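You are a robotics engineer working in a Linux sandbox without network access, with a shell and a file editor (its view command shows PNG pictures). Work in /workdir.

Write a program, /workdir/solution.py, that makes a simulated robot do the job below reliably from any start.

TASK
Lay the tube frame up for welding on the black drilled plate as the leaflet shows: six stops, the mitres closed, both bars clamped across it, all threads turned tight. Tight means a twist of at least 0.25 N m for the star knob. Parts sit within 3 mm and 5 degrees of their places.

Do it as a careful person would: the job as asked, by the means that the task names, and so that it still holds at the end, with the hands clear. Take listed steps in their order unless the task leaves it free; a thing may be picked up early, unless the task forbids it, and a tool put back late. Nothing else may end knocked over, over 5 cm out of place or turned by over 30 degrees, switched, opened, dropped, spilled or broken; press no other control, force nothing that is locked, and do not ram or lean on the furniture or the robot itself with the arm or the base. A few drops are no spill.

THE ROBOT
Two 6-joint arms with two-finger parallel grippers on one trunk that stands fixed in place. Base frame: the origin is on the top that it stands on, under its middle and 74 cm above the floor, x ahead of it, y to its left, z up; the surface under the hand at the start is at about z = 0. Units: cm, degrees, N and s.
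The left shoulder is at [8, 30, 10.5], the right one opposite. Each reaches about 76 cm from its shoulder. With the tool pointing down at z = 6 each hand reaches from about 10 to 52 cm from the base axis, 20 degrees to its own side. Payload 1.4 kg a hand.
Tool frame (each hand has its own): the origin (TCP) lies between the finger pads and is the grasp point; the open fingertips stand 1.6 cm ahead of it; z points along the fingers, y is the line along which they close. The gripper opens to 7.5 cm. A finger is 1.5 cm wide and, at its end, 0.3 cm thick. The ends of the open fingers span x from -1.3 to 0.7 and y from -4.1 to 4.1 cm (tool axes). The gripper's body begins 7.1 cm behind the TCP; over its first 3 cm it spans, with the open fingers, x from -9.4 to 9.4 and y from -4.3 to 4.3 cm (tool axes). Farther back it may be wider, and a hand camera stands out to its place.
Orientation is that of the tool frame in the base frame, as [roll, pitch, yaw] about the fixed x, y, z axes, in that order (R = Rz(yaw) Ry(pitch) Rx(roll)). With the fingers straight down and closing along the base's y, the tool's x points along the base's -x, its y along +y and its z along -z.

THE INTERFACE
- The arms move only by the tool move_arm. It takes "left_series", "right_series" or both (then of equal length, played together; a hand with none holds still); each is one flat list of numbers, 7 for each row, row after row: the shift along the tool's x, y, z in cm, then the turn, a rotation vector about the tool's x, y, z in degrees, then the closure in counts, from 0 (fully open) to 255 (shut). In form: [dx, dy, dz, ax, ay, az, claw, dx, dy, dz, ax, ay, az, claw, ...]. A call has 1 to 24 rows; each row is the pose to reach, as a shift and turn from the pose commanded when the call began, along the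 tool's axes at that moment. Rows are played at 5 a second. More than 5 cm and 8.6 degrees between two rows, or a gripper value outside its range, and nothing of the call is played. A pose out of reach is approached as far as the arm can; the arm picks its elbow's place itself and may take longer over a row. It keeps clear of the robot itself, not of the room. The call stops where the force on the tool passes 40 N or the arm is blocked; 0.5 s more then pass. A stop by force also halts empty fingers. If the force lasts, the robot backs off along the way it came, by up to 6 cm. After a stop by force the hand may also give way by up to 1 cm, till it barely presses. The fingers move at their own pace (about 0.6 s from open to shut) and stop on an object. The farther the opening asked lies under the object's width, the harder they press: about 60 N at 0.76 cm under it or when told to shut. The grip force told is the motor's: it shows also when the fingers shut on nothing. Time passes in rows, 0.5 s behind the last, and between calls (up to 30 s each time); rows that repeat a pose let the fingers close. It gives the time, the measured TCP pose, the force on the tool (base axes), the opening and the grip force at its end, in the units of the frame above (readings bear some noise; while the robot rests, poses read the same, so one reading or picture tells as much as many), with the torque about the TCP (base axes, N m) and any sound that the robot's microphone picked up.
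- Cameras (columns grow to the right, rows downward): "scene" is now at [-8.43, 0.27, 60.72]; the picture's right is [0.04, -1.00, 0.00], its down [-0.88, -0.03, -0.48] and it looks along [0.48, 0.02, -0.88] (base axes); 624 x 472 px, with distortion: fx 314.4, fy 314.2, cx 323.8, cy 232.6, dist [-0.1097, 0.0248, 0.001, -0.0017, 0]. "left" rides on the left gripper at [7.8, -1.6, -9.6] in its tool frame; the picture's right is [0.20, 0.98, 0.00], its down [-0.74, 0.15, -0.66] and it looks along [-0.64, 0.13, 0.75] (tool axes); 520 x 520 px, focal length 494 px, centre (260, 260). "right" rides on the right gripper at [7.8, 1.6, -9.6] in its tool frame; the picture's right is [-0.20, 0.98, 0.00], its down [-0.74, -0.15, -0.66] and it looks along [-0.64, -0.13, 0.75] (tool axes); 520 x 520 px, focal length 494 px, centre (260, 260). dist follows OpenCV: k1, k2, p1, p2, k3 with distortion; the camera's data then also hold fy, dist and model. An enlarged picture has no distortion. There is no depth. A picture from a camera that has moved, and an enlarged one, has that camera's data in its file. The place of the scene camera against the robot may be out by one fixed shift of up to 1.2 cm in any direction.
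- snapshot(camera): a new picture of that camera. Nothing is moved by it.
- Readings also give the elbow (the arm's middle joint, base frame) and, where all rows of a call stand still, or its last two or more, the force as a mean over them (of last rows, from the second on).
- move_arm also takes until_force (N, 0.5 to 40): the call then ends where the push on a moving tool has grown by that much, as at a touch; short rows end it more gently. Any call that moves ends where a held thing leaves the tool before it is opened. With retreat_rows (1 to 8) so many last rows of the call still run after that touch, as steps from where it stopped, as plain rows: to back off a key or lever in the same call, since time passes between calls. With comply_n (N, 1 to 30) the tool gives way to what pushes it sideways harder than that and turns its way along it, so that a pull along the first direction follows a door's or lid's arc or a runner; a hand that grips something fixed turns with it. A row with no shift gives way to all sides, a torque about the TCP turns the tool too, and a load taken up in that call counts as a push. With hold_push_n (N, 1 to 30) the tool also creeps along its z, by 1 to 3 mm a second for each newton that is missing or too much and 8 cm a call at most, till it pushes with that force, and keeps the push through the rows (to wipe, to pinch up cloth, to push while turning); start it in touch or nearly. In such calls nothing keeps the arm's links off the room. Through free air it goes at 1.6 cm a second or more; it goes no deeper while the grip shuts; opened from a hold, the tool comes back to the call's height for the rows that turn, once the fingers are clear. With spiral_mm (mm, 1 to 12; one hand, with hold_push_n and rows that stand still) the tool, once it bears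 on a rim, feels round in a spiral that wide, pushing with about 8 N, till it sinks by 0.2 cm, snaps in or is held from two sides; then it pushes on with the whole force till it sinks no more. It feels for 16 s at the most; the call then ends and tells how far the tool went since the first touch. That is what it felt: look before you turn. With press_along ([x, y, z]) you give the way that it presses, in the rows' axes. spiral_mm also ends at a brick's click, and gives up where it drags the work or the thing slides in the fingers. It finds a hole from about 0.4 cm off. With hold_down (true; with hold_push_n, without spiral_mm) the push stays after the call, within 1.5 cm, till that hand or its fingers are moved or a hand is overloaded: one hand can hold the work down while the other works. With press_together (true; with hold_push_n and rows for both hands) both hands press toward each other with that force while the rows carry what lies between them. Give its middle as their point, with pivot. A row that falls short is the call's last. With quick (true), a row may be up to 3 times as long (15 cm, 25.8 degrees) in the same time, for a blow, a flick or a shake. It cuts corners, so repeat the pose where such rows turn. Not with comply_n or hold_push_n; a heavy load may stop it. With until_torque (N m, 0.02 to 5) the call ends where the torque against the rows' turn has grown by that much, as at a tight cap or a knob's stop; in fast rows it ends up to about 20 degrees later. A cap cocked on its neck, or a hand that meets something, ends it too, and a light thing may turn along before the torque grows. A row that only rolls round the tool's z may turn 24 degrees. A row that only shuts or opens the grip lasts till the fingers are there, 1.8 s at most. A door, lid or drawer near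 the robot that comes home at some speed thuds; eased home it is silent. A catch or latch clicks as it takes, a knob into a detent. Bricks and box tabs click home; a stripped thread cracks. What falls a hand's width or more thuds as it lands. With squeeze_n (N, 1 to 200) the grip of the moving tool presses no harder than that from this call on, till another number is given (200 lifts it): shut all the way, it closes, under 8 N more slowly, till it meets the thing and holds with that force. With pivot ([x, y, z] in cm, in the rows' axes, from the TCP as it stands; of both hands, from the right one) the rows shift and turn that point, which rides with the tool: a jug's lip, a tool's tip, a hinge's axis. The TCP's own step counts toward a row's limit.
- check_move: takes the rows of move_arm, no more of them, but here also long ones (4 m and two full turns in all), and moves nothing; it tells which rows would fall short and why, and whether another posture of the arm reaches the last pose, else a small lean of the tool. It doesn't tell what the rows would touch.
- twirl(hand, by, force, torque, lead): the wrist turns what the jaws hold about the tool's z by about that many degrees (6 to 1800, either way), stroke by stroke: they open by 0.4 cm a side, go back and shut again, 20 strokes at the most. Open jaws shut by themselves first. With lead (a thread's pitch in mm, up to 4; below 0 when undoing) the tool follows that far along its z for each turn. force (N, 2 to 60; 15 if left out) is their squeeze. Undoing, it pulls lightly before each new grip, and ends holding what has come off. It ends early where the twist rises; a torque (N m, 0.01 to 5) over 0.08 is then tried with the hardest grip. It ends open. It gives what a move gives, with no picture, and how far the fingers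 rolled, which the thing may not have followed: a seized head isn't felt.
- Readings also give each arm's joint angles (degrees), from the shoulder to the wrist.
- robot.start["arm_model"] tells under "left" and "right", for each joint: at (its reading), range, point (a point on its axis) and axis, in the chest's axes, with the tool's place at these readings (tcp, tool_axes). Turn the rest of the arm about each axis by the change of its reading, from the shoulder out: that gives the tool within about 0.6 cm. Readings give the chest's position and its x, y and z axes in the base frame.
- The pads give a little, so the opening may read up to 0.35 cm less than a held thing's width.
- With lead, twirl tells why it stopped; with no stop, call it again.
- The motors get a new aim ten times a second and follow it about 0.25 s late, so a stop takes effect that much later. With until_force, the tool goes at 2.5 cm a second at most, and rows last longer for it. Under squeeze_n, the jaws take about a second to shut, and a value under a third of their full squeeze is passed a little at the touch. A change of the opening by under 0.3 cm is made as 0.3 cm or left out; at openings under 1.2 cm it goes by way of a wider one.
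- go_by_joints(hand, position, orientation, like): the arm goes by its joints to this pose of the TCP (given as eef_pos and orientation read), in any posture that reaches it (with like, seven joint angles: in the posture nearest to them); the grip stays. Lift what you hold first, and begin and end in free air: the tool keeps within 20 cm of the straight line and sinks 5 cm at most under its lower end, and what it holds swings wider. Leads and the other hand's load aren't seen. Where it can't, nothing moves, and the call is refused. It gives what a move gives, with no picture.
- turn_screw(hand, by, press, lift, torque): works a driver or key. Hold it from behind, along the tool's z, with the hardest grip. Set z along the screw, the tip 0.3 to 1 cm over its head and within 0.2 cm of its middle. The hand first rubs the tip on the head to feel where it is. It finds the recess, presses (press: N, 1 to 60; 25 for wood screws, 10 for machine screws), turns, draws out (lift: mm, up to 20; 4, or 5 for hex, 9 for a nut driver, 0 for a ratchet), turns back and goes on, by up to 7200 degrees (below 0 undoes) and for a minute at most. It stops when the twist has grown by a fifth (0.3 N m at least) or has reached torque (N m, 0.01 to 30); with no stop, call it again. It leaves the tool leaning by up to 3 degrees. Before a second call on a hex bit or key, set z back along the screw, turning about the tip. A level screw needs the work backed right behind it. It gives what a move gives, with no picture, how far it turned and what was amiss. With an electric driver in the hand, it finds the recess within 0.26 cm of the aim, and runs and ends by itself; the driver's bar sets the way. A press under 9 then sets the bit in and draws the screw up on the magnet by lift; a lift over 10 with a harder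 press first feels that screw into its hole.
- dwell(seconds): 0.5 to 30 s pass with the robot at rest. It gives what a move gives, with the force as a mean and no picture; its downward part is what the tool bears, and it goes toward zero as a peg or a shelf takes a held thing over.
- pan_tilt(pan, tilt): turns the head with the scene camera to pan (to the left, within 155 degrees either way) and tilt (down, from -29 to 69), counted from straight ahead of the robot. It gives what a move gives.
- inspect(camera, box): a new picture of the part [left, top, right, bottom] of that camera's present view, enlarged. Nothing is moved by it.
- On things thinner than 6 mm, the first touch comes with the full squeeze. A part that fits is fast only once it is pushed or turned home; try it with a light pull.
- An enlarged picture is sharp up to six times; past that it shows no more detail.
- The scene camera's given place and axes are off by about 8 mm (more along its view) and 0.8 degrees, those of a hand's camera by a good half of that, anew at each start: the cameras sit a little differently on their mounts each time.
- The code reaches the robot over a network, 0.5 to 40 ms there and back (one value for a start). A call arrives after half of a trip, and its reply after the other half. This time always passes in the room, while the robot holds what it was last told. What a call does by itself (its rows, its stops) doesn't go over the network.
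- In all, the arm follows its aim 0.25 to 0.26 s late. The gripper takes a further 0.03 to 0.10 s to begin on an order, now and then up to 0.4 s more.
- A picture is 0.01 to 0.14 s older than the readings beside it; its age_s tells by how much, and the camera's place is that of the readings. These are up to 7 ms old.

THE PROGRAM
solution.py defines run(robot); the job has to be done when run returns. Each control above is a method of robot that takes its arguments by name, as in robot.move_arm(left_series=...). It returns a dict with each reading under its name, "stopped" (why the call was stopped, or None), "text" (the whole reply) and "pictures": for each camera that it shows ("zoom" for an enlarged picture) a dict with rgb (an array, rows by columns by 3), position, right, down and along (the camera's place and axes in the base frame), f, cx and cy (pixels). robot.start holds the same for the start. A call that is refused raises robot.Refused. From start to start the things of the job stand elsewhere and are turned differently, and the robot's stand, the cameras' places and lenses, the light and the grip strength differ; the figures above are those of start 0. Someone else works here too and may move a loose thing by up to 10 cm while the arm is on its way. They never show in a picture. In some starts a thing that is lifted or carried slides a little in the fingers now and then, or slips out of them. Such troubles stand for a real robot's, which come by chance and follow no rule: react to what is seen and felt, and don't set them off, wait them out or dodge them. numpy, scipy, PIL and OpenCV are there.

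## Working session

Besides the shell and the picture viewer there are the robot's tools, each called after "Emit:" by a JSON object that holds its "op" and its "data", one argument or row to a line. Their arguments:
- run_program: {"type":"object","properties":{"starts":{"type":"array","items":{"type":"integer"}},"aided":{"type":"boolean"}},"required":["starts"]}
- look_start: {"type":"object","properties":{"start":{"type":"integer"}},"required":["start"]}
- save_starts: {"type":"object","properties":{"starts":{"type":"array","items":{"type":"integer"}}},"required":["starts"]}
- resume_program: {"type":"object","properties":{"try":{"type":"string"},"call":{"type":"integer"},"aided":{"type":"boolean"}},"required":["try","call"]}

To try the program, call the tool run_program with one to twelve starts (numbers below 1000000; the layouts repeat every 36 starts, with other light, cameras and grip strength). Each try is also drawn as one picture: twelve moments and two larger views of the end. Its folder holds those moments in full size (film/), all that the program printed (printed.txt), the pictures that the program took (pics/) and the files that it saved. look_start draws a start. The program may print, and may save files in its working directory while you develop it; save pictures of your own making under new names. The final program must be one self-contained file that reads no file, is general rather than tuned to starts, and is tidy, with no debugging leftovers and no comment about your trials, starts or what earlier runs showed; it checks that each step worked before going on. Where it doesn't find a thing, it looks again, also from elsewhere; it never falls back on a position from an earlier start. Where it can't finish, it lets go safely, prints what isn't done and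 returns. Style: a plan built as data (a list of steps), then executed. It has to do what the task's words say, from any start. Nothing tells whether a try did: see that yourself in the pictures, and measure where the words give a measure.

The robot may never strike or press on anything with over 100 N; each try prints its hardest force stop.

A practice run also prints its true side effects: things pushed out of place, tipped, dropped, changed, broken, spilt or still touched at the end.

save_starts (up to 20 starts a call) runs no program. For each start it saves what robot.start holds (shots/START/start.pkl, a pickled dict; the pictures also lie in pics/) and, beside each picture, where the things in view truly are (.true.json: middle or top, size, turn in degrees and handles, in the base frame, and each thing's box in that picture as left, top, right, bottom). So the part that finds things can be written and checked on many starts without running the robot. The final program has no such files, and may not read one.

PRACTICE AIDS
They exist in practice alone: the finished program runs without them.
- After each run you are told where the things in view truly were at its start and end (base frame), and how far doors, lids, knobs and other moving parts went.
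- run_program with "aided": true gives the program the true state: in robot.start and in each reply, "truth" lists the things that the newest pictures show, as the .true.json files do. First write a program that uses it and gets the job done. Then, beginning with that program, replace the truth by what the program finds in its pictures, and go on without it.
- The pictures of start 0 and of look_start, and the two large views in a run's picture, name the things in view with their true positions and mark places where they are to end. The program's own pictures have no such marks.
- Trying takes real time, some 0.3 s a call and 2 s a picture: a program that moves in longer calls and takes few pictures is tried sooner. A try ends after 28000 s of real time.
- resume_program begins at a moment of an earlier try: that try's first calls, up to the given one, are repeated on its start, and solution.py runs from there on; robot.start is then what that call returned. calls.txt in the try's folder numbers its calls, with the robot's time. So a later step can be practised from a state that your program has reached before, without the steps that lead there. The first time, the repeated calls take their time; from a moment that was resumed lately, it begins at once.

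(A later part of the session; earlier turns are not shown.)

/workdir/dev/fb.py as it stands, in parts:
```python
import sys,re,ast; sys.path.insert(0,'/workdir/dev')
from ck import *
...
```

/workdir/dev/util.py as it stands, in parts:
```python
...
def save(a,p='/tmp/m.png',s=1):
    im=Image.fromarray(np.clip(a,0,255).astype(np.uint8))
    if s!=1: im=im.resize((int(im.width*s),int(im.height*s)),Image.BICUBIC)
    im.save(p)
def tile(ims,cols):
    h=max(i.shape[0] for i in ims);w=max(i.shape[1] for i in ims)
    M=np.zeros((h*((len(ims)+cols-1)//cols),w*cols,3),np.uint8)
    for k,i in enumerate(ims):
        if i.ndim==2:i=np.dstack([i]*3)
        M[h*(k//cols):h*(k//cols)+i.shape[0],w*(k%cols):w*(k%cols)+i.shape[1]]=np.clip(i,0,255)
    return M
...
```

Emit:
{"op": "run_program", "data": {
  "starts": [180,181,184,185,186,187,188,190,195,196,205,207],
  "aided": true
}}

```text
start 180: the program ran to its end; ended at 1104 s after 490 calls; force stops 0; side effects: none; picture: runs/049_start180/film.png
truly, at the start (base frame, cm): stop pin middle [38.0, -14.8, 2.7], turned -18.0 degrees; stop pin middle [37.7, -27.5, 2.7], turned 29.0 degrees; stop pin middle [10.0, 5.7, 2.7], turned 88.0 degrees; stop pin middle [50.9, -36.3, 2.7], turned 85.0 degrees; stop pin middle [44.1, -15.7, 2.7], turned 89.0 degrees; stop pin middle [24.1, -26.5, 2.7], turned 148.0 degrees; long mitred tube middle [28.3, 29.7, 1.3], turned 6.0 degrees; long mitred tube middle [35.4, 36.6, 1.3], turned 4.0 degrees; short mitred tube middle [26.8, 42.9, 1.3], turned -4.0 degrees; short mitred tube middle [36.9, 48.9, 1.3], turned -175.0 degrees; orange clamp bar middle [8.0, -14.3, 0.7], turned -132.0 degrees; orange clamp bar middle [20.6, -36.7, 0.7], turned -94.0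 degrees; star knob middle [56.4, -20.0, 1.5], turned 64.0 degrees; frame leaflet middle [55.9, 11.0, 13.3], turned -84.0 degrees
truly, at the end (base frame, cm): stop pin middle [38.0, -14.8, 2.7], turned -18.0 degrees; stop pin middle [37.7, -27.5, 2.7], turned 30.0 degrees; stop pin middle [13.3, 10.1, 1.2], turned 128.0 degrees; stop pin middle [50.9, -36.3, 2.7], turned 85.0 degrees; stop pin middle [44.4, -10.2, 1.2], turned -14.0 degrees; stop pin middle [24.1, -26.5, 2.7], turned 148.0 degrees; long mitred tube middle [28.3, 29.7, 1.3], turned 6.0 degrees; long mitred tube middle [6.0, 52.1, 1.3], turned 21.0 degrees; short mitred tube middle [32.9, 8.2, 5.8], turned 14.0 degrees; short mitred tube middle [36.9, 48.9, 1.3], turned -175.0 degrees; orange clamp bar middle [45.7, -22.6, 0.7], turned 38.0 degrees; orange clamp bar middle [20.6, -36.7, 0.7], turned -94.0 degrees; star knob middle [38.2, -41.4, 1.5], turned -134.0 degrees; star knob middle [73.8, -14.7, 1.7], turned 159.0 degrees
star  102 [(13.4, -26.9, 1.5, 180)] -> [(6.9, -48.5, 1.5, 0)] 2
long  266 [(8.0, 13.0, 5.8, 0)] -> [(-23.4, 46.1, 1.3, 0)] 1
trouble clamp bar a clamp bar is not where it was
clamp 318 [(-22.9, -11.8, 0.7, 0)] -> [(24.9, -33.1, 0.7, 0)] 1
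star  383 [(4.9, -31.7, 1.7, 60)] -> [(7.7, -47.8, 1.5, 0)] 1
short 440 [] -> [(3.0, 1.9, 5.8, 90)] 0
clamp 475 [] -> [] 0
3356s cpu 498 [('insp', 147, 200, 0), ('go_b', 2, 14, 0), ('move', 261, 937, 2778), ('snap', 62, 155, 0), ('chec', 13, 9, 39), ('dwel', 5, 10, 0)]

start 181: the program ran to its end; ended at 1834 s after 697 calls; force stops 0; side effects: none; picture: runs/049_start181/film.png
truly, at the start (base frame, cm): stop pin middle [37.6, -31.0, 2.7], turned 52.0 degrees; stop pin middle [25.2, -24.8, 2.7], turned 71.0 degrees; stop pin middle [60.4, -14.4, 2.7], turned -98.0 degrees; stop pin middle [28.5, -44.1, 2.7], turned -2.0 degrees; stop pin middle [50.7, -24.4, 2.7], turned -55.0 degrees; stop pin middle [60.5, -26.7, 2.7], turned 68.0 degrees; long mitred tube middle [27.5, 33.1, 1.3], turned 16.0 degrees; long mitred tube middle [37.8, 42.1, 1.3], turned -4.0 degrees; short mitred tube middle [35.7, 47.3, 1.3], turned -1.0 degrees; orange clamp bar middle [12.6, -13.4, 0.7], turned 178.0 degrees; orange clamp bar middle [25.2, -31.8, 0.7], turned -75.0 degrees; star knob middle [51.2, -38.7, 1.5], turned -165.0 degrees; star knob middle [52.5, -15.3, 1.5], turned -113.0 degrees; frame leaflet middle [60.6, 17.0, 13.3], turned -88.0 degrees
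truly, at the end (base frame, cm): stop pin middle [37.6, -31.0, 2.7], turned 52.0 degrees; stop pin middle [25.2, -24.8, 2.7], turned 71.0 degrees; stop pin middle [60.4, -14.4, 2.7], turned -98.0 degrees; stop pin middle [28.5, -44.1, 2.7], turned -2.0 degrees; stop pin middle [50.7, -24.4, 2.7], turned -55.0 degrees; stop pin middle [60.5, -26.7, 2.7], turned 68.0 degrees; long mitred tube middle [27.4, 33.1, 1.3], turned 16.0 degrees; long mitred tube middle [37.8, 42.4, 1.3], turned -3.0 degrees; short mitred tube middle [45.6, 35.0, 1.3], turned -24.0 degrees; short mitred tube middle [44.1, -9.8, 1.5], turned -6.0 degrees; orange clamp bar middle [12.4, 55.6, 0.7], turned -70.0 degrees; orange clamp bar middle [25.2, -31.8, 0.7], turned -75.0 degrees; star knob middle [13.5, -10.8, 1.5], turned -35.0 degrees; star knob middle [53.3, -7.3, 2.0], turned -96.0 degrees
star  99 [] -> [(20.1, -17.3, 2.0, 90)] 0
short 134 [(8.1, -21.3, 3.0, 144)] -> [(8.2, -21.3, 3.1, 156)] 0
clamp 247 [(-4.5, -10.7, 5.2, 0)] -> [(-21.6, 45.1, 0.7, 0)] 1
  the fingers do not get round the star knob
  the fingers do not get round the star knob
star  309 [(9.9, -30.1, 1.5, 180)] -> [(-19.7, -21.3, 1.5, 0), (20.1, -17.3, 2.0, 90)] 2
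  no short tube is found that can be brought to its 
  no short tube is found that can be brought to its 
  no short tube is found that can be brought to its 
  no short tube is found that can be brought to its 
  no short tube is found that can be brought to its 
  no short tube is found that can be brought to its 
  no short tube is found that can be brought to its 
  no short tube is found that can be brought to its 
  no short tube is found that can be brought to its 
  no short tube is found that can be brought to its 
short 482 [] -> [(10.9, -19.9, 1.5, 90)] -1
4764s cpu 1043 [('insp', 229, 271, 0), ('go_b', 4, 14, 0), ('move', 350, 1549, 4215), ('snap', 98, 198, 0), ('chec', 11, 3, 33), ('dwel', 5, 11, 0)]

start 184: the program ran to its end; ended at 1317 s after 529 calls; force stops 0; side effects: none; picture: runs/049_start184/film.png
truly, at the start (base frame, cm): stop pin middle [23.0, -34.6, 2.7], turned -130.0 degrees; stop pin middle [42.2, -19.2, 2.7], turned -2.0 degrees; stop pin middle [21.5, -52.8, 2.7], turned 58.0 degrees; stop pin middle [38.8, -41.5, 2.7], turned -5.0 degrees; stop pin middle [12.3, -12.2, 2.7], turned 44.0 degrees; stop pin middle [17.6, -29.0, 2.7], turned -137.0 degrees; long mitred tube middle [30.9, 23.9, 1.3], turned -176.0 degrees; long mitred tube middle [41.4, 30.5, 1.3], turned -5.0 degrees; short mitred tube middle [39.6, 38.4, 1.3], turned 11.0 degrees; short mitred tube middle [38.4, 54.6, 1.3], turned 166.0 degrees; orange clamp bar middle [50.4, -37.7, 0.7], turned -89.0 degrees; orange clamp bar middle [27.4, -41.5, 0.7], turned -75.0 degrees; star knob middle [42.7, -26.0, 1.5], turned -143.0 degrees; star knob middle [13.4, -2.8, 1.5], turned -107.0 degrees; frame leaflet middle [65.8, 1.8, 13.3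], turned -94.0 degrees
truly, at the end (base frame, cm): stop pin middle [23.0, -34.6, 2.7], turned -130.0 degrees; stop pin middle [42.2, -19.2, 2.7], turned -2.0 degrees; stop pin middle [21.5, -52.8, 2.7], turned 58.0 degrees; stop pin middle [38.8, -41.5, 2.7], turned -5.0 degrees; stop pin middle [12.3, -12.2, 2.7], turned 44.0 degrees; stop pin middle [17.6, -29.0, 2.7], turned -137.0 degrees; long mitred tube middle [30.8, 24.0, 1.3], turned -175.0 degrees; long mitred tube middle [41.0, 30.7, 1.3], turned -3.0 degrees; short mitred tube middle [39.6, 38.4, 1.3], turned 11.0 degrees; short mitred tube middle [38.3, 21.3, 1.8], turned -177.0 degrees; orange clamp bar middle [47.7, -24.7, 0.7], turned -89.0 degrees; orange clamp bar middle [55.0, -46.1, 0.7], turned -90.0 degrees; star knob middle [19.2, 8.5, 1.5], turned 10.0 degrees; star knob middle [13.4, -2.8, 1.5], turned -107.0 degrees
star  102 [(9.5, -11.5, 6.2, 60)] -> [(-21.3, 13.0, 1.5, 0)] 1
trouble long tube the left arm was stopped: stopped in row 5 (left hand): the 
long  171 [] -> [] 0
clamp 205 [(5.5, -24.9, 3.1, 17)] -> [(21.8, -46.3, 0.7, 0)] 1
star  263 [] -> [] 0
  a short tube is not where it was
  a short tube is not where it was
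  a short tube is not where it was
  a short tube is not where it was
  a short tube is not where it was
short 298 [(4.8, 21.2, 1.6, 20)] -> [(4.8, 21.1, 1.8, 40)] 0
clamp 513 [] -> [] 0
3863s cpu 618 [('insp', 169, 235, 0), ('go_b', 4, 18, 0), ('move', 269, 1050, 3100), ('snap', 72, 189, 0), ('chec', 10, 6, 30), ('dwel', 5, 11, 0)]

start 185: the program ran to its end; ended at 1577 s after 599 calls; force stops 0; side effects: none; picture: runs/049_start185/film.png
truly, at the start (base frame, cm): stop pin middle [48.3, -20.2, 2.7], turned -86.0 degrees; stop pin middle [47.8, -37.7, 2.7], turned 180.0 degrees; stop pin middle [28.7, -44.1, 2.7], turned 88.0 degrees; stop pin middle [57.2, -34.9, 2.7], turned -115.0 degrees; stop pin middle [38.2, -28.4, 2.7], turned -77.0 degrees; stop pin middle [38.1, -48.6, 2.7], turned 88.0 degrees; long mitred tube middle [34.8, 13.3, 1.3], turned -172.0 degrees; long mitred tube middle [36.4, 20.0, 1.3], turned -1.0 degrees; short mitred tube middle [28.8, 28.5, 1.3], turned -4.0 degrees; short mitred tube middle [23.4, 37.9, 1.3], turned 27.0 degrees; orange clamp bar middle [14.7, -42.9, 0.7], turned 73.0 degrees; orange clamp bar middle [25.9, -54.2, 0.7], turned -116.0 degrees; star knob middle [45.2, -58.7, 1.5], turned 128.0 degrees; star knob middle [46.1, -31.7, 1.5], turned -42.0 degrees; frame leaflet middle [62.8, -8.1, 13.3], turned -89.0 degrees
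truly, at the end (base frame, cm): 
star  101 [] -> [] 0
  no short tube is found that can be brought to its 
  no short tube is found that can be brought to its 
  no short tube is found that can be brought to its 
  no short tube is found that can be brought to its 
  no short tube is found that can be brought to its 
  no short tube is found that can be brought to its 
  no short tube is found that can be brought to its 
  no short tube is found that can be brought to its 
  no short tube is found that can be brought to its 
  no short tube is found that can be brought to its 
short 200 [] -> [(-13.8, 26.3, 1.3, 90)] -1
clamp 365 [(-20.1, -34.0, 0.7, 0), (2.1, -24.4, 3.5, 180)] -> [] 1
  a star knob is not where it was
star  419 [] -> [] 1
4751s cpu 964 [('insp', 193, 225, 0), ('go_b', 2, 12, 0), ('move', 305, 1324, 3911), ('snap', 89, 150, 0), ('chec', 6, 1, 18), ('dwel', 4, 9, 0)]

start 186: the program ran to its end; ended at 1262 s after 537 calls; force stops 0; side effects: none; picture: runs/049_start186/film.png
truly, at the start (base frame, cm): stop pin middle [54.0, -27.4, 2.7], turned 43.0 degrees; stop pin middle [13.5, -18.1, 2.7], turned 17.0 degrees; stop pin middle [50.0, -11.3, 2.7], turned 86.0 degrees; stop pin middle [15.3, -10.3, 2.7], turned 123.0 degrees; stop pin middle [22.1, -50.8, 2.7], turned -111.0 degrees; long mitred tube middle [36.2, 23.1, 1.3], turned -14.0 degrees; long mitred tube middle [27.9, 33.5, 1.3], turned 8.0 degrees; short mitred tube middle [11.5, 9.0, 1.3], turned -116.0 degrees; short mitred tube middle [16.9, 45.0, 1.3], turned 41.0 degrees; orange clamp bar middle [40.4, -40.5, 0.7], turned -170.0 degrees; orange clamp bar middle [22.3, -38.9, 0.7], turned 77.0 degrees; star knob middle [41.4, -22.4, 1.5], turned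 0.0 degrees; star knob middle [49.2, -38.2, 1.5], turned -43.0 degrees; frame leaflet middle [63.6, 3.1, 13.3], turned -91.0 degrees
truly, at the end (base frame, cm): stop pin middle [54.0, -27.4, 2.7], turned 43.0 degrees; stop pin middle [32.9, -46.5, 2.7], turned 125.0 degrees; stop pin middle [13.5, -18.1, 2.7], turned 17.0 degrees; stop pin middle [50.0, -11.3, 2.7], turned 86.0 degrees; stop pin middle [15.3, -10.3, 2.7], turned 123.0 degrees; stop pin middle [22.1, -50.8, 2.7], turned -111.0 degrees; long mitred tube middle [36.2, 23.1, 1.3], turned -14.0 degrees; long mitred tube middle [27.9, 33.5, 1.3], turned 8.0 degrees; short mitred tube middle [52.4, -34.8, 1.3], turned 0.0 degrees; short mitred tube middle [16.9, 45.0, 1.3], turned 41.0 degrees; orange clamp bar middle [38.4, 34.8, 3.2], turned -62.0 degrees; orange clamp bar middle [22.3, -38.9, 0.7], turned 77.0 degrees; star knob middle [46.9, 46.3, 1.5], turned 97.0 degrees; star knob middle [46.2, -44.3, 1.5], turned 44.0 degrees
star  129 [(8.8, -9.6, 6.2, 60)] -> [(13.9, 45.5, 1.5, 0)] 1
  the left hand does not hold the short tube
  the left hand does not hold the short tube
short 186 [(-20.0, -5.5, 1.3, 90)] -> [(-21.7, 6.2, 1.3, 180)] 1
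clamp 326 [(8.9, -3.2, 5.2, 0)] -> [(-1.3, 45.2, 0.7, 0)] 1
star  384 [(8.7, -20.9, 1.7, 60)] -> [(13.2, -45.1, 1.5, 0)] 1
short 460 [(-15.4, 4.9, 4.2, 21)] -> [(19.4, -35.6, 1.3, 0)] 1
clamp 521 [] -> [(5.4, 34.0, 3.2, 0)] 0
3560s cpu 548 [('insp', 147, 183, 0), ('go_b', 2, 11, 0), ('move', 296, 1095, 3221), ('snap', 73, 172, 0), ('chec', 13, 11, 39), ('dwel', 6, 12, 0)]

start 187: the program ran to its end; ended at 1394 s after 532 calls; force stops 0; side effects: none; picture: runs/049_start187/film.png
truly, at the start (base frame, cm): stop pin middle [48.9, 4.3, 2.7], turned 129.0 degrees; stop pin middle [40.4, -7.9, 2.7], turned -20.0 degrees; stop pin middle [50.2, -19.3, 2.7], turned -60.0 degrees; stop pin middle [48.2, -5.9, 2.7], turned 160.0 degrees; stop pin middle [14.5, 0.9, 2.7], turned -153.0 degrees; stop pin middle [61.1, -22.2, 2.7], turned -174.0 degrees; long mitred tube middle [40.5, 36.2, 1.3], turned 3.0 degrees; long mitred tube middle [39.1, 41.7, 1.3], turned 3.0 degrees; orange clamp bar middle [44.6, -39.1, 0.7], turned -86.0 degrees; orange clamp bar middle [22.0, -31.9, 0.7], turned 93.0 degrees; star knob middle [42.0, -23.6, 1.5], turned -173.0 degrees; star knob middle [5.9, -14.1, 1.5], turned 9.0 degrees; frame leaflet middle [66.4, 4.7, 13.3], turned -93.0 degrees
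truly, at the end (base frame, cm): stop pin middle [40.4, -7.9, 2.7], turned -20.0 degrees; stop pin middle [50.2, -19.3, 2.7], turned -60.0 degrees; stop pin middle [48.2, -5.9, 2.7], turned 160.0 degrees; stop pin middle [14.5, 0.9, 2.7], turned -153.0 degrees; stop pin middle [61.1, -22.2, 2.7], turned -174.0 degrees; long mitred tube middle [40.5, 36.2, 1.3], turned 3.0 degrees; long mitred tube middle [39.1, 41.7, 1.3], turned 3.0 degrees; short mitred tube middle [55.6, 2.6, 1.3], turned 87.0 degrees; short mitred tube middle [45.5, 57.6, 1.3], turned 163.0 degrees; orange clamp bar middle [5.8, 55.2, 0.7], turned -70.0 degrees; orange clamp bar middle [23.9, 52.2, 0.7], turned -70.0 degrees; star knob middle [12.4, 10.5, 1.5], turned 71.0 degrees; star knob middle [5.9, -14.1, 1.5], turned 9.0 degrees
trouble star knob the left hand would meet the robot at the star knob
star  116 [] -> [] 0
trouble short tube a short tube is not where it was
short 205 [] -> [] 0
clamp 241 [(6.1, -12.5, 5.2, 0)] -> [(-28.8, 44.3, 0.7, 0)] 1
star  300 [(-14.9, -26.7, 1.5, 180)] -> [(-22.2, -0.4, 1.5, 0)] 2
short 437 [] -> [(21.0, -8.3, 1.3, 90)] 0
clamp 475 [(2.1, 2.7, 5.2, 0)] -> [(-10.7, 41.3, 0.7, 0)] 1
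3668s cpu 532 [('insp', 110, 150, 0), ('go_b', 2, 16, 0), ('move', 313, 1229, 3933), ('snap', 93, 191, 0), ('chec', 10, 4, 30), ('dwel', 4, 8, 0)]

start 188: the program ran to its end; ended at 968 s after 425 calls; force stops 0; side effects: none; picture: runs/049_start188/film.png
truly, at the start (base frame, cm): stop pin middle [50.7, -11.1, 2.7], turned -103.0 degrees; stop pin middle [50.8, -19.9, 2.7], turned -45.0 degrees; stop pin middle [17.5, 14.3, 2.7], turned -24.0 degrees; stop pin middle [18.6, -3.7, 2.7], turned 132.0 degrees; stop pin middle [23.6, -35.4, 2.7], turned 117.0 degrees; long mitred tube middle [28.0, 24.0, 1.3], turned -13.0 degrees; long mitred tube middle [42.2, 31.4, 1.3], turned 0.0 degrees; short mitred tube middle [29.5, 36.1, 1.3], turned 3.0 degrees; short mitred tube middle [32.1, 48.5, 1.3], turned 175.0 degrees; orange clamp bar middle [39.2, -34.1, 0.7], turned 101.0 degrees; orange clamp bar middle [42.0, -47.7, 0.7], turned -2.0 degrees; star knob middle [44.9, -23.8, 1.5], turned 83.0 degrees; star knob middle [59.3, -35.4, 1.5], turned -74.0 degrees; frame leaflet middle [65.7, 1.5, 13.3], turned -88.0 degrees
truly, at the end (base frame, cm): stop pin middle [50.7, -11.1, 2.7], turned -103.0 degrees; stop pin middle [50.8, -19.9, 2.7], turned -45.0 degrees; stop pin middle [17.5, 14.3, 2.7], turned -24.0 degrees; stop pin middle [18.5, -39.8, 2.7], turned 4.0 degrees; stop pin middle [18.6, -3.7, 2.7], turned 132.0 degrees; stop pin middle [23.6, -35.4, 2.7], turned 117.0 degrees; long mitred tube middle [28.0, 24.0, 1.3], turned -13.0 degrees; long mitred tube middle [42.2, 31.5, 1.3], turned -1.0 degrees; short mitred tube middle [29.5, 36.1, 1.3], turned 3.0 degrees; short mitred tube middle [37.7, 28.8, 1.3],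 turned -179.0 degrees; orange clamp bar middle [17.4, 48.6, 0.7], turned 150.0 degrees; orange clamp bar middle [44.9, -35.2, 0.7], turned 25.0 degrees; star knob middle [29.1, -44.0, 1.5], turned 61.0 degrees; star knob middle [59.3, -35.4, 1.5], turned -74.0 degrees
star  99 [(8.6, -29.6, 1.7, 60)] -> [(-26.9, -12.5, 1.5, 0)] 1
short 154 [] -> [] 0
clamp 190 [(3.9, -1.5, 5.8, 90)] -> [(-17.5, 47.4, 0.7, 0)] 1
star  263 [(-1.8, -10.4, 6.0, 180)] -> [(-5.9, -45.2, 1.5, 180)] 1
short 375 [] -> [] 0
clamp 410 [] -> [] 0
3177s cpu 508 [('insp', 133, 175, 0), ('go_b', 2, 15, 0), ('move', 217, 778, 2329), ('snap', 56, 182, 0), ('chec', 11, 5, 33), ('dwel', 6, 13, 0)]

start 190: the program ran to its end; ended at 1515 s after 615 calls; force stops 0; side effects: none; picture: runs/049_start190/film.png
truly, at the start (base frame, cm): stop pin middle [13.0, -15.8, 2.7], turned 66.0 degrees; stop pin middle [14.3, 12.4, 2.7], turned -74.0 degrees; stop pin middle [36.2, -29.4, 2.7], turned 82.0 degrees; stop pin middle [48.4, -5.6, 2.7], turned -3.0 degrees; stop pin middle [17.4, 3.9, 2.7], turned -136.0 degrees; stop pin middle [40.7, -9.3, 2.7], turned 46.0 degrees; long mitred tube middle [25.7, 35.2, 1.3], turned 5.0 degrees; long mitred tube middle [43.4, 41.8, 1.3], turned 3.0 degrees; orange clamp bar middle [36.0, -23.4, 0.7], turned -83.0 degrees; orange clamp bar middle [32.9, -43.7, 0.7], turned -57.0 degrees; star knob middle [50.9, -18.6, 1.5], turned 117.0 degrees; star knob middle [15.1, -7.8, 1.5], turned -7.0 degrees; frame leaflet middle [64.1, 11.0, 13.3], turned -89.0 degrees
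truly, at the end (base frame, cm): stop pin middle [13.0, -15.8, 2.7], turned 66.0 degrees; stop pin middle [14.3, 12.4, 2.7], turned -74.0 degrees; stop pin middle [36.2, -29.4, 2.7], turned 82.0 degrees; stop pin middle [48.4, -5.6, 2.7], turned -3.0 degrees; stop pin middle [17.4, 3.9, 2.7], turned -136.0 degrees; stop pin middle [40.7, -9.3, 2.7], turned 46.0 degrees; long mitred tube middle [25.7, 35.2, 1.3], turned 5.0 degrees; long mitred tube middle [21.1, 56.2, 1.3], turned -119.0 degrees; short mitred tube middle [47.6, 56.3, 1.3], turned 177.0 degrees; short mitred tube middle [34.6, 49.8, 1.3], turned -59.0 degrees; orange clamp bar middle [4.1, 55.6, 0.7], turned -49.0 degrees; orange clamp bar middle [32.9, -43.7, 0.7], turned -57.0 degrees; star knob middle [37.4, -8.9, 1.8], turned -171.0 degrees; star knob middle [8.3, 54.0, 1.7], turned 68.0 degrees
star  103 [(-11.9, -14.8, 6.0, 0)] -> [(-28.4, 44.8, 1.5, 0)] 1
long  160 [(18.4, 24.2, 1.3, 90)] -> [(-14.9, 45.9, 1.3, 0)] 1
clamp 238 [(1.9, -8.4, 5.2, 0)] -> [(-31.8, 45.1, 0.7, 0)] 1
  no star knob is found that can be brought to its p
  no star knob is found that can be brought to its p
  no star knob is found that can be brought to its p
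  no star knob is found that can be brought to its p
  no star knob is found that can be brought to its p
  no star knob is found that can be brought to its p
  no star knob is found that can be brought to its p
  no star knob is found that can be brought to its p
  no star knob is found that can be brought to its p
  no star knob is found that can be brought to its p
star  297 [] -> [(2.4, -18.9, 1.8, 70), (-27.6, 43.5, 1.7, 61)] -1
  a short tube is not where it was
  a short tube is not where it was
short 487 [(3.1, -8.5, 5.8, 0)] -> [(-1.3, 39.7, 1.3, 0)] 1
4596s cpu 942 [('insp', 232, 286, 0), ('go_b', 2, 17, 0), ('move', 291, 1339, 3196), ('snap', 76, 152, 0), ('chec', 9, 3, 27), ('dwel', 5, 13, 0)]

start 195: the program ran to its end; ended at 1067 s after 442 calls; force stops 0; side effects: none; picture: runs/049_start195/film.png
truly, at the start (base frame, cm): stop pin middle [20.7, 3.7, 2.7], turned 44.0 degrees; stop pin middle [44.7, 2.3, 2.7], turned -158.0 degrees; stop pin middle [14.2, 9.1, 2.7], turned -140.0 degrees; stop pin middle [17.1, -13.8, 2.7], turned 94.0 degrees; stop pin middle [20.0, -2.1, 2.7], turned 131.0 degrees; stop pin middle [36.7, 0.6, 2.7], turned 64.0 degrees; long mitred tube middle [15.5, 45.1, 1.3], turned -1.0 degrees; long mitred tube middle [33.2, 50.9, 1.3], turned -4.0 degrees; short mitred tube middle [42.1, 66.1, 1.3], turned 103.0 degrees; short mitred tube middle [26.6, 66.5, 1.3], turned -144.0 degrees; orange clamp bar middle [26.0, -22.2, 0.7], turned -10.0 degrees; orange clamp bar middle [50.6, -21.0, 0.7], turned 87.0 degrees; star knob middle [44.3, -7.5, 1.5], turned 64.0 degrees; star knob middle [52.3, -14.9, 1.5], turned -30.0 degrees; frame leaflet middle [65.2, 15.4, 13.3], turned -87.0 degrees
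truly, at the end (base frame, cm): stop pin middle [20.7, 3.7, 2.7], turned 44.0 degrees; stop pin middle [44.7, 2.3, 2.7], turned -158.0 degrees; stop pin middle [14.2, 9.1, 2.7], turned -140.0 degrees; stop pin middle [17.1, -13.8, 2.7], turned 94.0 degrees; stop pin middle [20.0, -2.1, 2.7], turned 131.0 degrees; stop pin middle [31.2, 0.8, 1.2], turned 87.0 degrees; long mitred tube middle [15.5, 45.1, 1.3], turned -1.0 degrees; long mitred tube middle [37.8, 47.0, 1.3], turned -11.0 degrees; short mitred tube middle [42.1, 66.1, 1.3], turned 103.0 degrees; short mitred tube middle [37.5, 42.2, 1.3], turned 176.0 degrees; orange clamp bar middle [24.1, 56.0, 0.7], turned 131.0 degrees; orange clamp bar middle [50.6, -21.0, 0.7], turned 87.0 degrees; star knob middle [6.9, 13.1, 1.5], turned 157.0 degrees; star knob middle [6.5, 56.2, 1.7], turned 78.0 degrees
star  104 [(8.9, -9.1, 6.1, 66)] -> [(-27.9, 36.1, 1.7, 60)] 1
trouble long tube the left arm was stopped: stopped in row 5 (left hand): the 
long  157 [] -> [] 0
clamp 195 [] -> [] 0
star  231 [(17.6, -19.3, 1.7, 60)] -> [(-27.3, -7.0, 1.5, 0), (-27.9, 36.1, 1.7, 60)] 1
short 357 [] -> [] 0
clamp 394 [(5.1, -0.1, 5.8, 90)] -> [(-10.3, 36.0, 0.7, 180)] 1
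3483s cpu 548 [('insp', 121, 163, 0), ('go_b', 4, 16, 0), ('move', 235, 849, 2693), ('snap', 68, 197, 0), ('chec', 9, 6, 27), ('dwel', 5, 11, 0)]

start 196: the program ran to its end; ended at 1578 s after 632 calls; force stops 0; side effects: none; picture: runs/049_start196/film.png
truly, at the start (base frame, cm): stop pin middle [46.6, -48.2, 2.7], turned -77.0 degrees; stop pin middle [13.6, -33.0, 2.7], turned 53.0 degrees; stop pin middle [65.6, -37.4, 2.7], turned -11.0 degrees; stop pin middle [26.9, -28.0, 2.7], turned 165.0 degrees; stop pin middle [50.0, -24.5, 2.7], turned -173.0 degrees; stop pin middle [18.2, -6.2, 2.7], turned -172.0 degrees; long mitred tube middle [40.4, 16.1, 1.3], turned 2.0 degrees; long mitred tube middle [31.2, 21.0, 1.3], turned 1.0 degrees; short mitred tube middle [39.7, 26.9, 1.3], turned -5.0 degrees; short mitred tube middle [42.9, 38.1, 1.3], turned 138.0 degrees; orange clamp bar middle [17.5, -43.7, 0.7], turned 83.0 degrees; orange clamp bar middle [35.6, -61.5, 0.7], turned -169.0 degrees; star knob middle [15.4, -18.4, 1.5], turned 75.0 degrees; star knob middle [42.8, -30.7, 1.5], turned 92.0 degrees
truly, at the end (base frame, cm): stop pin middle [46.6, -48.2, 2.7], turned -77.0 degrees; stop pin middle [13.6, -33.0, 2.7], turned 53.0 degrees; stop pin middle [65.6, -37.4, 2.7], turned -11.0 degrees; stop pin middle [26.9, -28.0, 2.7], turned 167.0 degrees; stop pin middle [50.5, -17.4, 1.2], turned 174.0 degrees; stop pin middle [18.2, -6.2, 2.7], turned -172.0 degrees; long mitred tube middle [26.0, 37.5, 1.3], turned 60.0 degrees; long mitred tube middle [31.2, 21.1, 1.3], turned 0.0 degrees; short mitred tube middle [39.7, 26.9, 1.3], turned -5.0 degrees; short mitred tube middle [42.0, 29.5, 3.4], turned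 121.0 degrees; orange clamp bar middle [20.7, -56.1, 0.7], turned -128.0 degrees; orange clamp bar middle [43.6, -29.7, 1.3], turned 90.0 degrees; star knob middle [15.4, -18.4, 1.5], turned 75.0 degrees; star knob middle [11.8, 10.0, 1.5], turned 121.0 degrees
star  108 [(9.3, 11.1, 6.0, 0)] -> [(-22.5, 19.4, 1.5, 0)] 1
long  163 [(7.7, 26.9, 1.3, 90)] -> [(-8.5, 46.6, 1.3, 0)] 1
clamp 232 [] -> [(8.8, -20.7, 1.3, 90)] 0
star  268 [(-8.4, 8.1, 6.2, 60)] -> [(-22.8, 19.2, 1.5, 0)] 1
  a short tube is not where it was
  a short tube is not where it was
  a short tube is not where it was
short 324 [] -> [(7.5, 38.5, 3.4, 16)] 0
  a clamp bar is not where it was
  a clamp bar is not where it was
clamp 504 [(-3.8, -22.1, 4.1, 90)] -> [(-14.2, -47.0, 0.7, 180), (8.8, -20.7, 1.3, 90)] -1
4226s cpu 738 [('insp', 183, 227, 0), ('go_b', 2, 16, 0), ('move', 340, 1393, 3827), ('snap', 90, 172, 0), ('chec', 11, 3, 33), ('dwel', 6, 13, 0)]

start 205: the program ran to its end; ended at 1020 s after 434 calls; force stops 0; side effects: none; picture: runs/049_start205/film.png
truly, at the start (base frame, cm): stop pin middle [49.0, -49.1, 2.7], turned -74.0 degrees; stop pin middle [20.6, -39.0, 2.7], turned 56.0 degrees; stop pin middle [13.7, -31.5, 2.7], turned 136.0 degrees; stop pin middle [18.1, -54.2, 2.7], turned -165.0 degrees; stop pin middle [16.2, -23.6, 2.7], turned -120.0 degrees; stop pin middle [51.8, -74.4, 2.7], turned -8.0 degrees; long mitred tube middle [25.1, -8.0, 1.3], turned 18.0 degrees; long mitred tube middle [31.3, 2.4, 1.3], turned -6.0 degrees; short mitred tube middle [20.0, 10.6, 1.3], turned -1.0 degrees; short mitred tube middle [25.3, 22.7, 1.3], turned 68.0 degrees; orange clamp bar middle [34.0, -67.6, 0.7], turned -90.0 degrees; orange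 clamp bar middle [32.0, -72.9, 0.7], turned -98.0 degrees; star knob middle [20.8, -80.1, 1.5], turned -145.0 degrees; star knob middle [42.2, -58.3, 1.5], turned 14.0 degrees; yellow spatter cup middle [30.5, 67.5, 1.7], turned -82.0 degrees; small oil flask middle [40.0, 70.0, 4.7], turned -90.0 degrees
truly, at the end (base frame, cm): stop pin middle [49.0, -49.1, 2.7], turned -74.0 degrees; stop pin middle [20.6, -39.0, 2.7], turned 56.0 degrees; stop pin middle [13.7, -31.5, 2.7], turned 136.0 degrees; stop pin middle [18.1, -54.2, 2.7], turned -165.0 degrees; stop pin middle [16.2, -23.6, 2.7], turned -120.0 degrees; stop pin middle [51.8, -74.4, 2.7], turned -8.0 degrees; long mitred tube middle [25.1, -8.0, 1.3], turned 18.0 degrees; long mitred tube middle [4.5, -55.9, 1.3], turned -40.0 degrees; short mitred tube middle [4.0, -55.6, 5.2], turned 119.0 degrees; short mitred tube middle [25.3, 22.7, 1.3], turned 68.0 degrees; orange clamp bar middle [4.7, -56.0, 3.2], turned 150.0 degrees; orange clamp bar middle [38.1, -57.6, 3.7], turned -96.0 degrees; star knob middle [8.9, -45.7, 1.7], turned -14.0 degrees; star knob middle [41.5, -57.5, 1.5], turned 6.0 degrees
star  106 [(-18.3, -57.5, 1.5, 180)] -> [(-26.9, -16.6, 1.7, 60)] 1
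long  171 [(1.5, 12.0, 5.8, 0)] -> [(-31.6, -26.6, 1.3, 0)] 1
clamp 225 [(0.2, -29.7, 3.6, 1)] -> [(-31.3, -26.7, 3.2, 0)] 1
star  261 [] -> [(-26.9, -16.6, 1.7, 60)] 0
short 296 [(-5.2, 29.4, 2.8, 10)] -> [(-31.9, -26.4, 5.2, 0)] 1
clamp 351 [] -> [(-31.3, -26.8, 3.2, 0), (2.1, -28.9, 3.7, 1)] 0
3546s cpu 580 [('insp', 112, 153, 0), ('go_b', 2, 16, 0), ('move', 235, 968, 2667), ('snap', 71, 126, 0), ('chec', 9, 3, 27), ('dwel', 5, 12, 0)]

start 207: the program ran to its end; ended at 1201 s after 515 calls; force stops 0; side effects: none; picture: runs/049_start207/film.png
truly, at the start (base frame, cm): stop pin middle [35.8, -59.1, 2.7], turned 16.0 degrees; stop pin middle [20.3, -34.5, 2.7], turned -73.0 degrees; stop pin middle [44.5, -47.7, 2.7], turned -34.0 degrees; stop pin middle [32.3, -65.7, 2.7], turned -133.0 degrees; stop pin middle [57.3, -48.0, 2.7], turned 3.0 degrees; stop pin middle [17.6, -44.0, 2.7], turned -124.0 degrees; long mitred tube middle [28.9, 3.4, 1.3], turned 16.0 degrees; long mitred tube middle [35.6, 11.5, 1.3], turned -1.0 degrees; short mitred tube middle [42.0, 18.5, 1.3], turned -1.0 degrees; short mitred tube middle [29.3, 27.9, 1.3], turned 32.0 degrees; orange clamp bar middle [32.1, -53.5, 0.7], turned -90.0 degrees; orange clamp bar middle [17.2, -64.2, 0.7], turned 69.0 degrees; star knob middle [48.2, -60.4, 1.5], turned -33.0 degrees; star knob middle [13.2, -52.1, 1.5], turned 36.0 degrees
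truly, at the end (base frame, cm): stop pin middle [35.8, -59.1, 2.7], turned 16.0 degrees; stop pin middle [20.3, -34.5, 2.7], turned -73.0 degrees; stop pin middle [44.5, -47.7, 2.7], turned -34.0 degrees; stop pin middle [32.3, -65.7, 2.7], turned -133.0 degrees; stop pin middle [57.3, -48.0, 2.7], turned 3.0 degrees; stop pin middle [17.6, -44.0, 2.7], turned -124.0 degrees; long mitred tube middle [28.9, 3.4, 1.3], turned 16.0 degrees; long mitred tube middle [35.6, 11.5, 1.3], turned -1.0 degrees; short mitred tube middle [42.0, 18.5, 1.3], turned -1.0 degrees; short mitred tube middle [38.6, 28.5, 1.3], turned 179.0 degrees; orange clamp bar middle [32.1, -53.5, 0.7], turned -90.0 degrees; orange clamp bar middle [5.7, -55.3, 0.7], turned 50.0 degrees; star knob middle [49.2, -9.4, 2.1], turned -164.0 degrees; star knob middle [5.2, -48.7, 1.7], turned -109.0 degrees
star  102 [(-20.2, -29.1, 1.5, 180)] -> [(-28.7, -29.3, 1.5, 0)] 2
short 190 [] -> [] 0
  no clamp bar is found that can be brought to its p
clamp 222 [(1.8, -20.2, 1.3, 90)] -> [(-28.0, -37.2, 0.7, 0)] 1
star  331 [] -> [(14.3, 10.3, 2.1, 155), (-29.6, -29.1, 1.7, 61)] 0
short 428 [(-2.3, 40.0, 2.9, 23)] -> [(3.7, 48.1, 1.3, 0)] 1
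clamp 481 [(-0.5, -14.3, 5.2, 0)] -> [(-29.1, -35.7, 0.7, 0)] 1
4164s cpu 768 [('insp', 135, 181, 0), ('go_b', 2, 12, 0), ('move', 279, 1027, 3211), ('snap', 80, 156, 0), ('chec', 13, 3, 39), ('dwel', 6, 13, 0)]
```

```bash
cd /workdir/runs; f(){ awk -v a=$2 -v b=$3 '{n=substr($1,2)+0} n>=a && n<=b' 049_start$1/trace.txt | grep -E "DROPPED|carry|nocarry|SETBACK|BARRED|otherwise|refind|search|drag|pano" | cut -c1-${4:-130}; }; echo 185; f 185 200 232 | head -5; echo 181; f 181 482 520 | head -5; echo 184; f 184 298 380 | head -14; echo 180; f 180 440 476 | head -8; grep "^\[45[0-9]\] stock" 049_start180/trace.txt | grep -o "('short[^)]*)"; echo 188; f 188 263 375 | grep -v refind| head; echo 195; f 195 104 157 | head -8;  grep "row 5" 049_start184/trace.txt | cut -c1-250 | head -2
```

```text
185
[200] DROPPED short tube [(-13.8, 26.3, 1.3, 90), (-11.3, 46.8, 1.3, 0)]
[214] pano 8
[214] nocarry [15.6   8.76  1.77] 45.72
[214] SETBACK no short tube is found that can be brought to its place
[229] pano 9
181
[482] DROPPED short tube [(11.8, 24.9, 1.3, 180), (10.9, -19.9, 1.5, 90)]
[496] pano 46
[496] nocarry [  8.92 -20.69   2.29] 88.57
[496] SETBACK no short tube is found that can be brought to its place
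[510] pano 47
184
[298] DROPPED short tube [(6.0, 38.2, 1.3, 0), (4.8, 21.2, 1.6, 20)]
[312] pano 25
[312] carry short tube left 24.95 [ 2.98 19.97  2.78] 18.97 [-9.64 45.69  0.  ] 0.00 3.20
[317] refind short  m0.12 s0.82 c0.03 v0.49 #26 [-1.93  0.17 -0.37]
[317] SETBACK a short tube is not where it was
[334] pano 27
[334] carry short tube left 26.88 [ 2.98 19.97  2.78] 19.01 [-9.64 45.69 -0.  ] 0.00 3.20
[339] refind short  m0.15 s0.72 c0.09 v0.50 #28 [ 0.42  0.39 -0.09]
[339] otherwise short  m0.30 s0.68 c0.50 v0.32 #29 46.25 [-3.58  1.21  2.94]
[343] refind short  m0.12 s0.65 c0.05 v0.53 #30 [-0.26 -0.23  0.01]
[343] otherwise short  m0.38 s0.65 c0.81 v0.39 #31 11.01 [-2.78 -2.46  3.29]
[343] SETBACK a short tube is not where it was
[361] pano 32
[361] carry short tube left 41.77 [ -5.42 -15.61   6.44] 73.28 [-7.1  46.26  1.02] 35.00 5.30
180
[440] DROPPED short tube [(3.0, 1.9, 5.8, 90), (7.5, 42.5, 1.3, 0)]
[454] pano 48
[460] refind clamp  m0.80 s1.00 c0.96 v0.66 #49 [-0.05 -0.07 -0.03]
[464] refind clamp  m0.81 s0.98 c0.97 v0.75 #50 [-0.09  0.19  0.05]
[475] DROPPED clamp bar [(15.5, -29.1, 0.7, 0), (-9.8, -42.9, 0.7, 0)]
('short ', 36.8, 49.2, 1.2, 0, 0.87)
('short ', 10.5, 53.9, 1.2, 0, 0.72)
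188
[263] DROPPED star knob [(-1.8, -10.4, 6.0, 180), (24.3, -36.6, 1.5, 0)]
[278] pano 23
[278] nocarry [ -1.11 -10.26   5.87] 176.69
[278] drag 5.31 left [-2.14 -9.89  7.06] [ -9.68 -22.78   7.36] 5.40 [-61.  25.  91.  33.  26.  33.]
[307] pano 26
[307] nocarry [  1.23 -11.05   5.88] 177.72
[307] drag 5.26 right [  0.21 -11.4    7.07] [  5.05 -21.95   7.37] 6.60 [ 36.  -5. 128.  20.  -9. -13.]
[335] pano 29
[335] carry star knob right 16.64 [ 5.97 -8.41  5.99] 0.01 [ -5.   -45.18   0.  ] 0.00 6.70
[340] otherwise star k m0.66 s0.66 c0.96 v1.00 #31 61.41 [ 0.15 -2.56  2.32]
195
[104] DROPPED star knob [(10.2, -27.4, 1.5, 0), (8.9, -9.1, 6.1, 66)]
[118] pano 5
[118] carry star knob left 19.18 [  8.45 -10.23   6.32] 29.63 [-28.39  34.93  -0.  ] 0.00 6.70
[123] refind star k m0.60 s0.60 c0.95 v1.00 #6 [ 0.07 -0.09 -0.16]
[123] otherwise star k m0.60 s0.60 c0.92 v1.00 #7 148.19 [-1.03  0.06  2.63]
[127] refind star k m0.60 s0.60 c0.86 v1.00 #8 [-0.11  0.01  0.09]
[127] otherwise star k m0.59 s0.63 c0.73 v1.00 #9 144.71 [-2.15  1.24  2.95]
[142] refind long t m0.79 s1.00 c0.88 v0.61 #11 [ 0.23 -0.07  0.01]
[162] TEXT move_arm ['stopped in row 5 (left hand): the held thing left the tool; the commanded pose is now the measured one']
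```

```bash
cd /workdir/runs; python3 - <<'EOF'
import sys; sys.path.insert(0,'/workdir/dev')
from util import *
def P(s,n):
    im=cv2.imread(f'049_start{s}/tr/pano{n:03d}.jpg')[...,::-1]; im=im[330:1230,330:-330]; im=cv2.resize(im,(800,int(800*im.shape[0]/im.shape[1])),interpolation=cv2.INTER_AREA).copy(); cv2.putText(im,f'{s}/{n}',(5,20),0,0.7,(255,255,0),2); return im
def T(s,n): return cv2.resize(cv2.imread(f'049_start{s}/tr/{n:03d}.jpg')[...,::-1],(266,266))
A=tile([P(185,8),P(181,46),P(184,25),P(180,48)],2)
B=tile([T(195,6),T(195,7),T(195,8),T(188,30),T(188,31),T(184,26)],6)
M=np.zeros((A.shape[0]+266,1600,3),np.uint8); M[:A.shape[0]]=A; M[A.shape[0]:,:B.shape[1]]=B; save(M)
EOF
```

```text
(no output)
```

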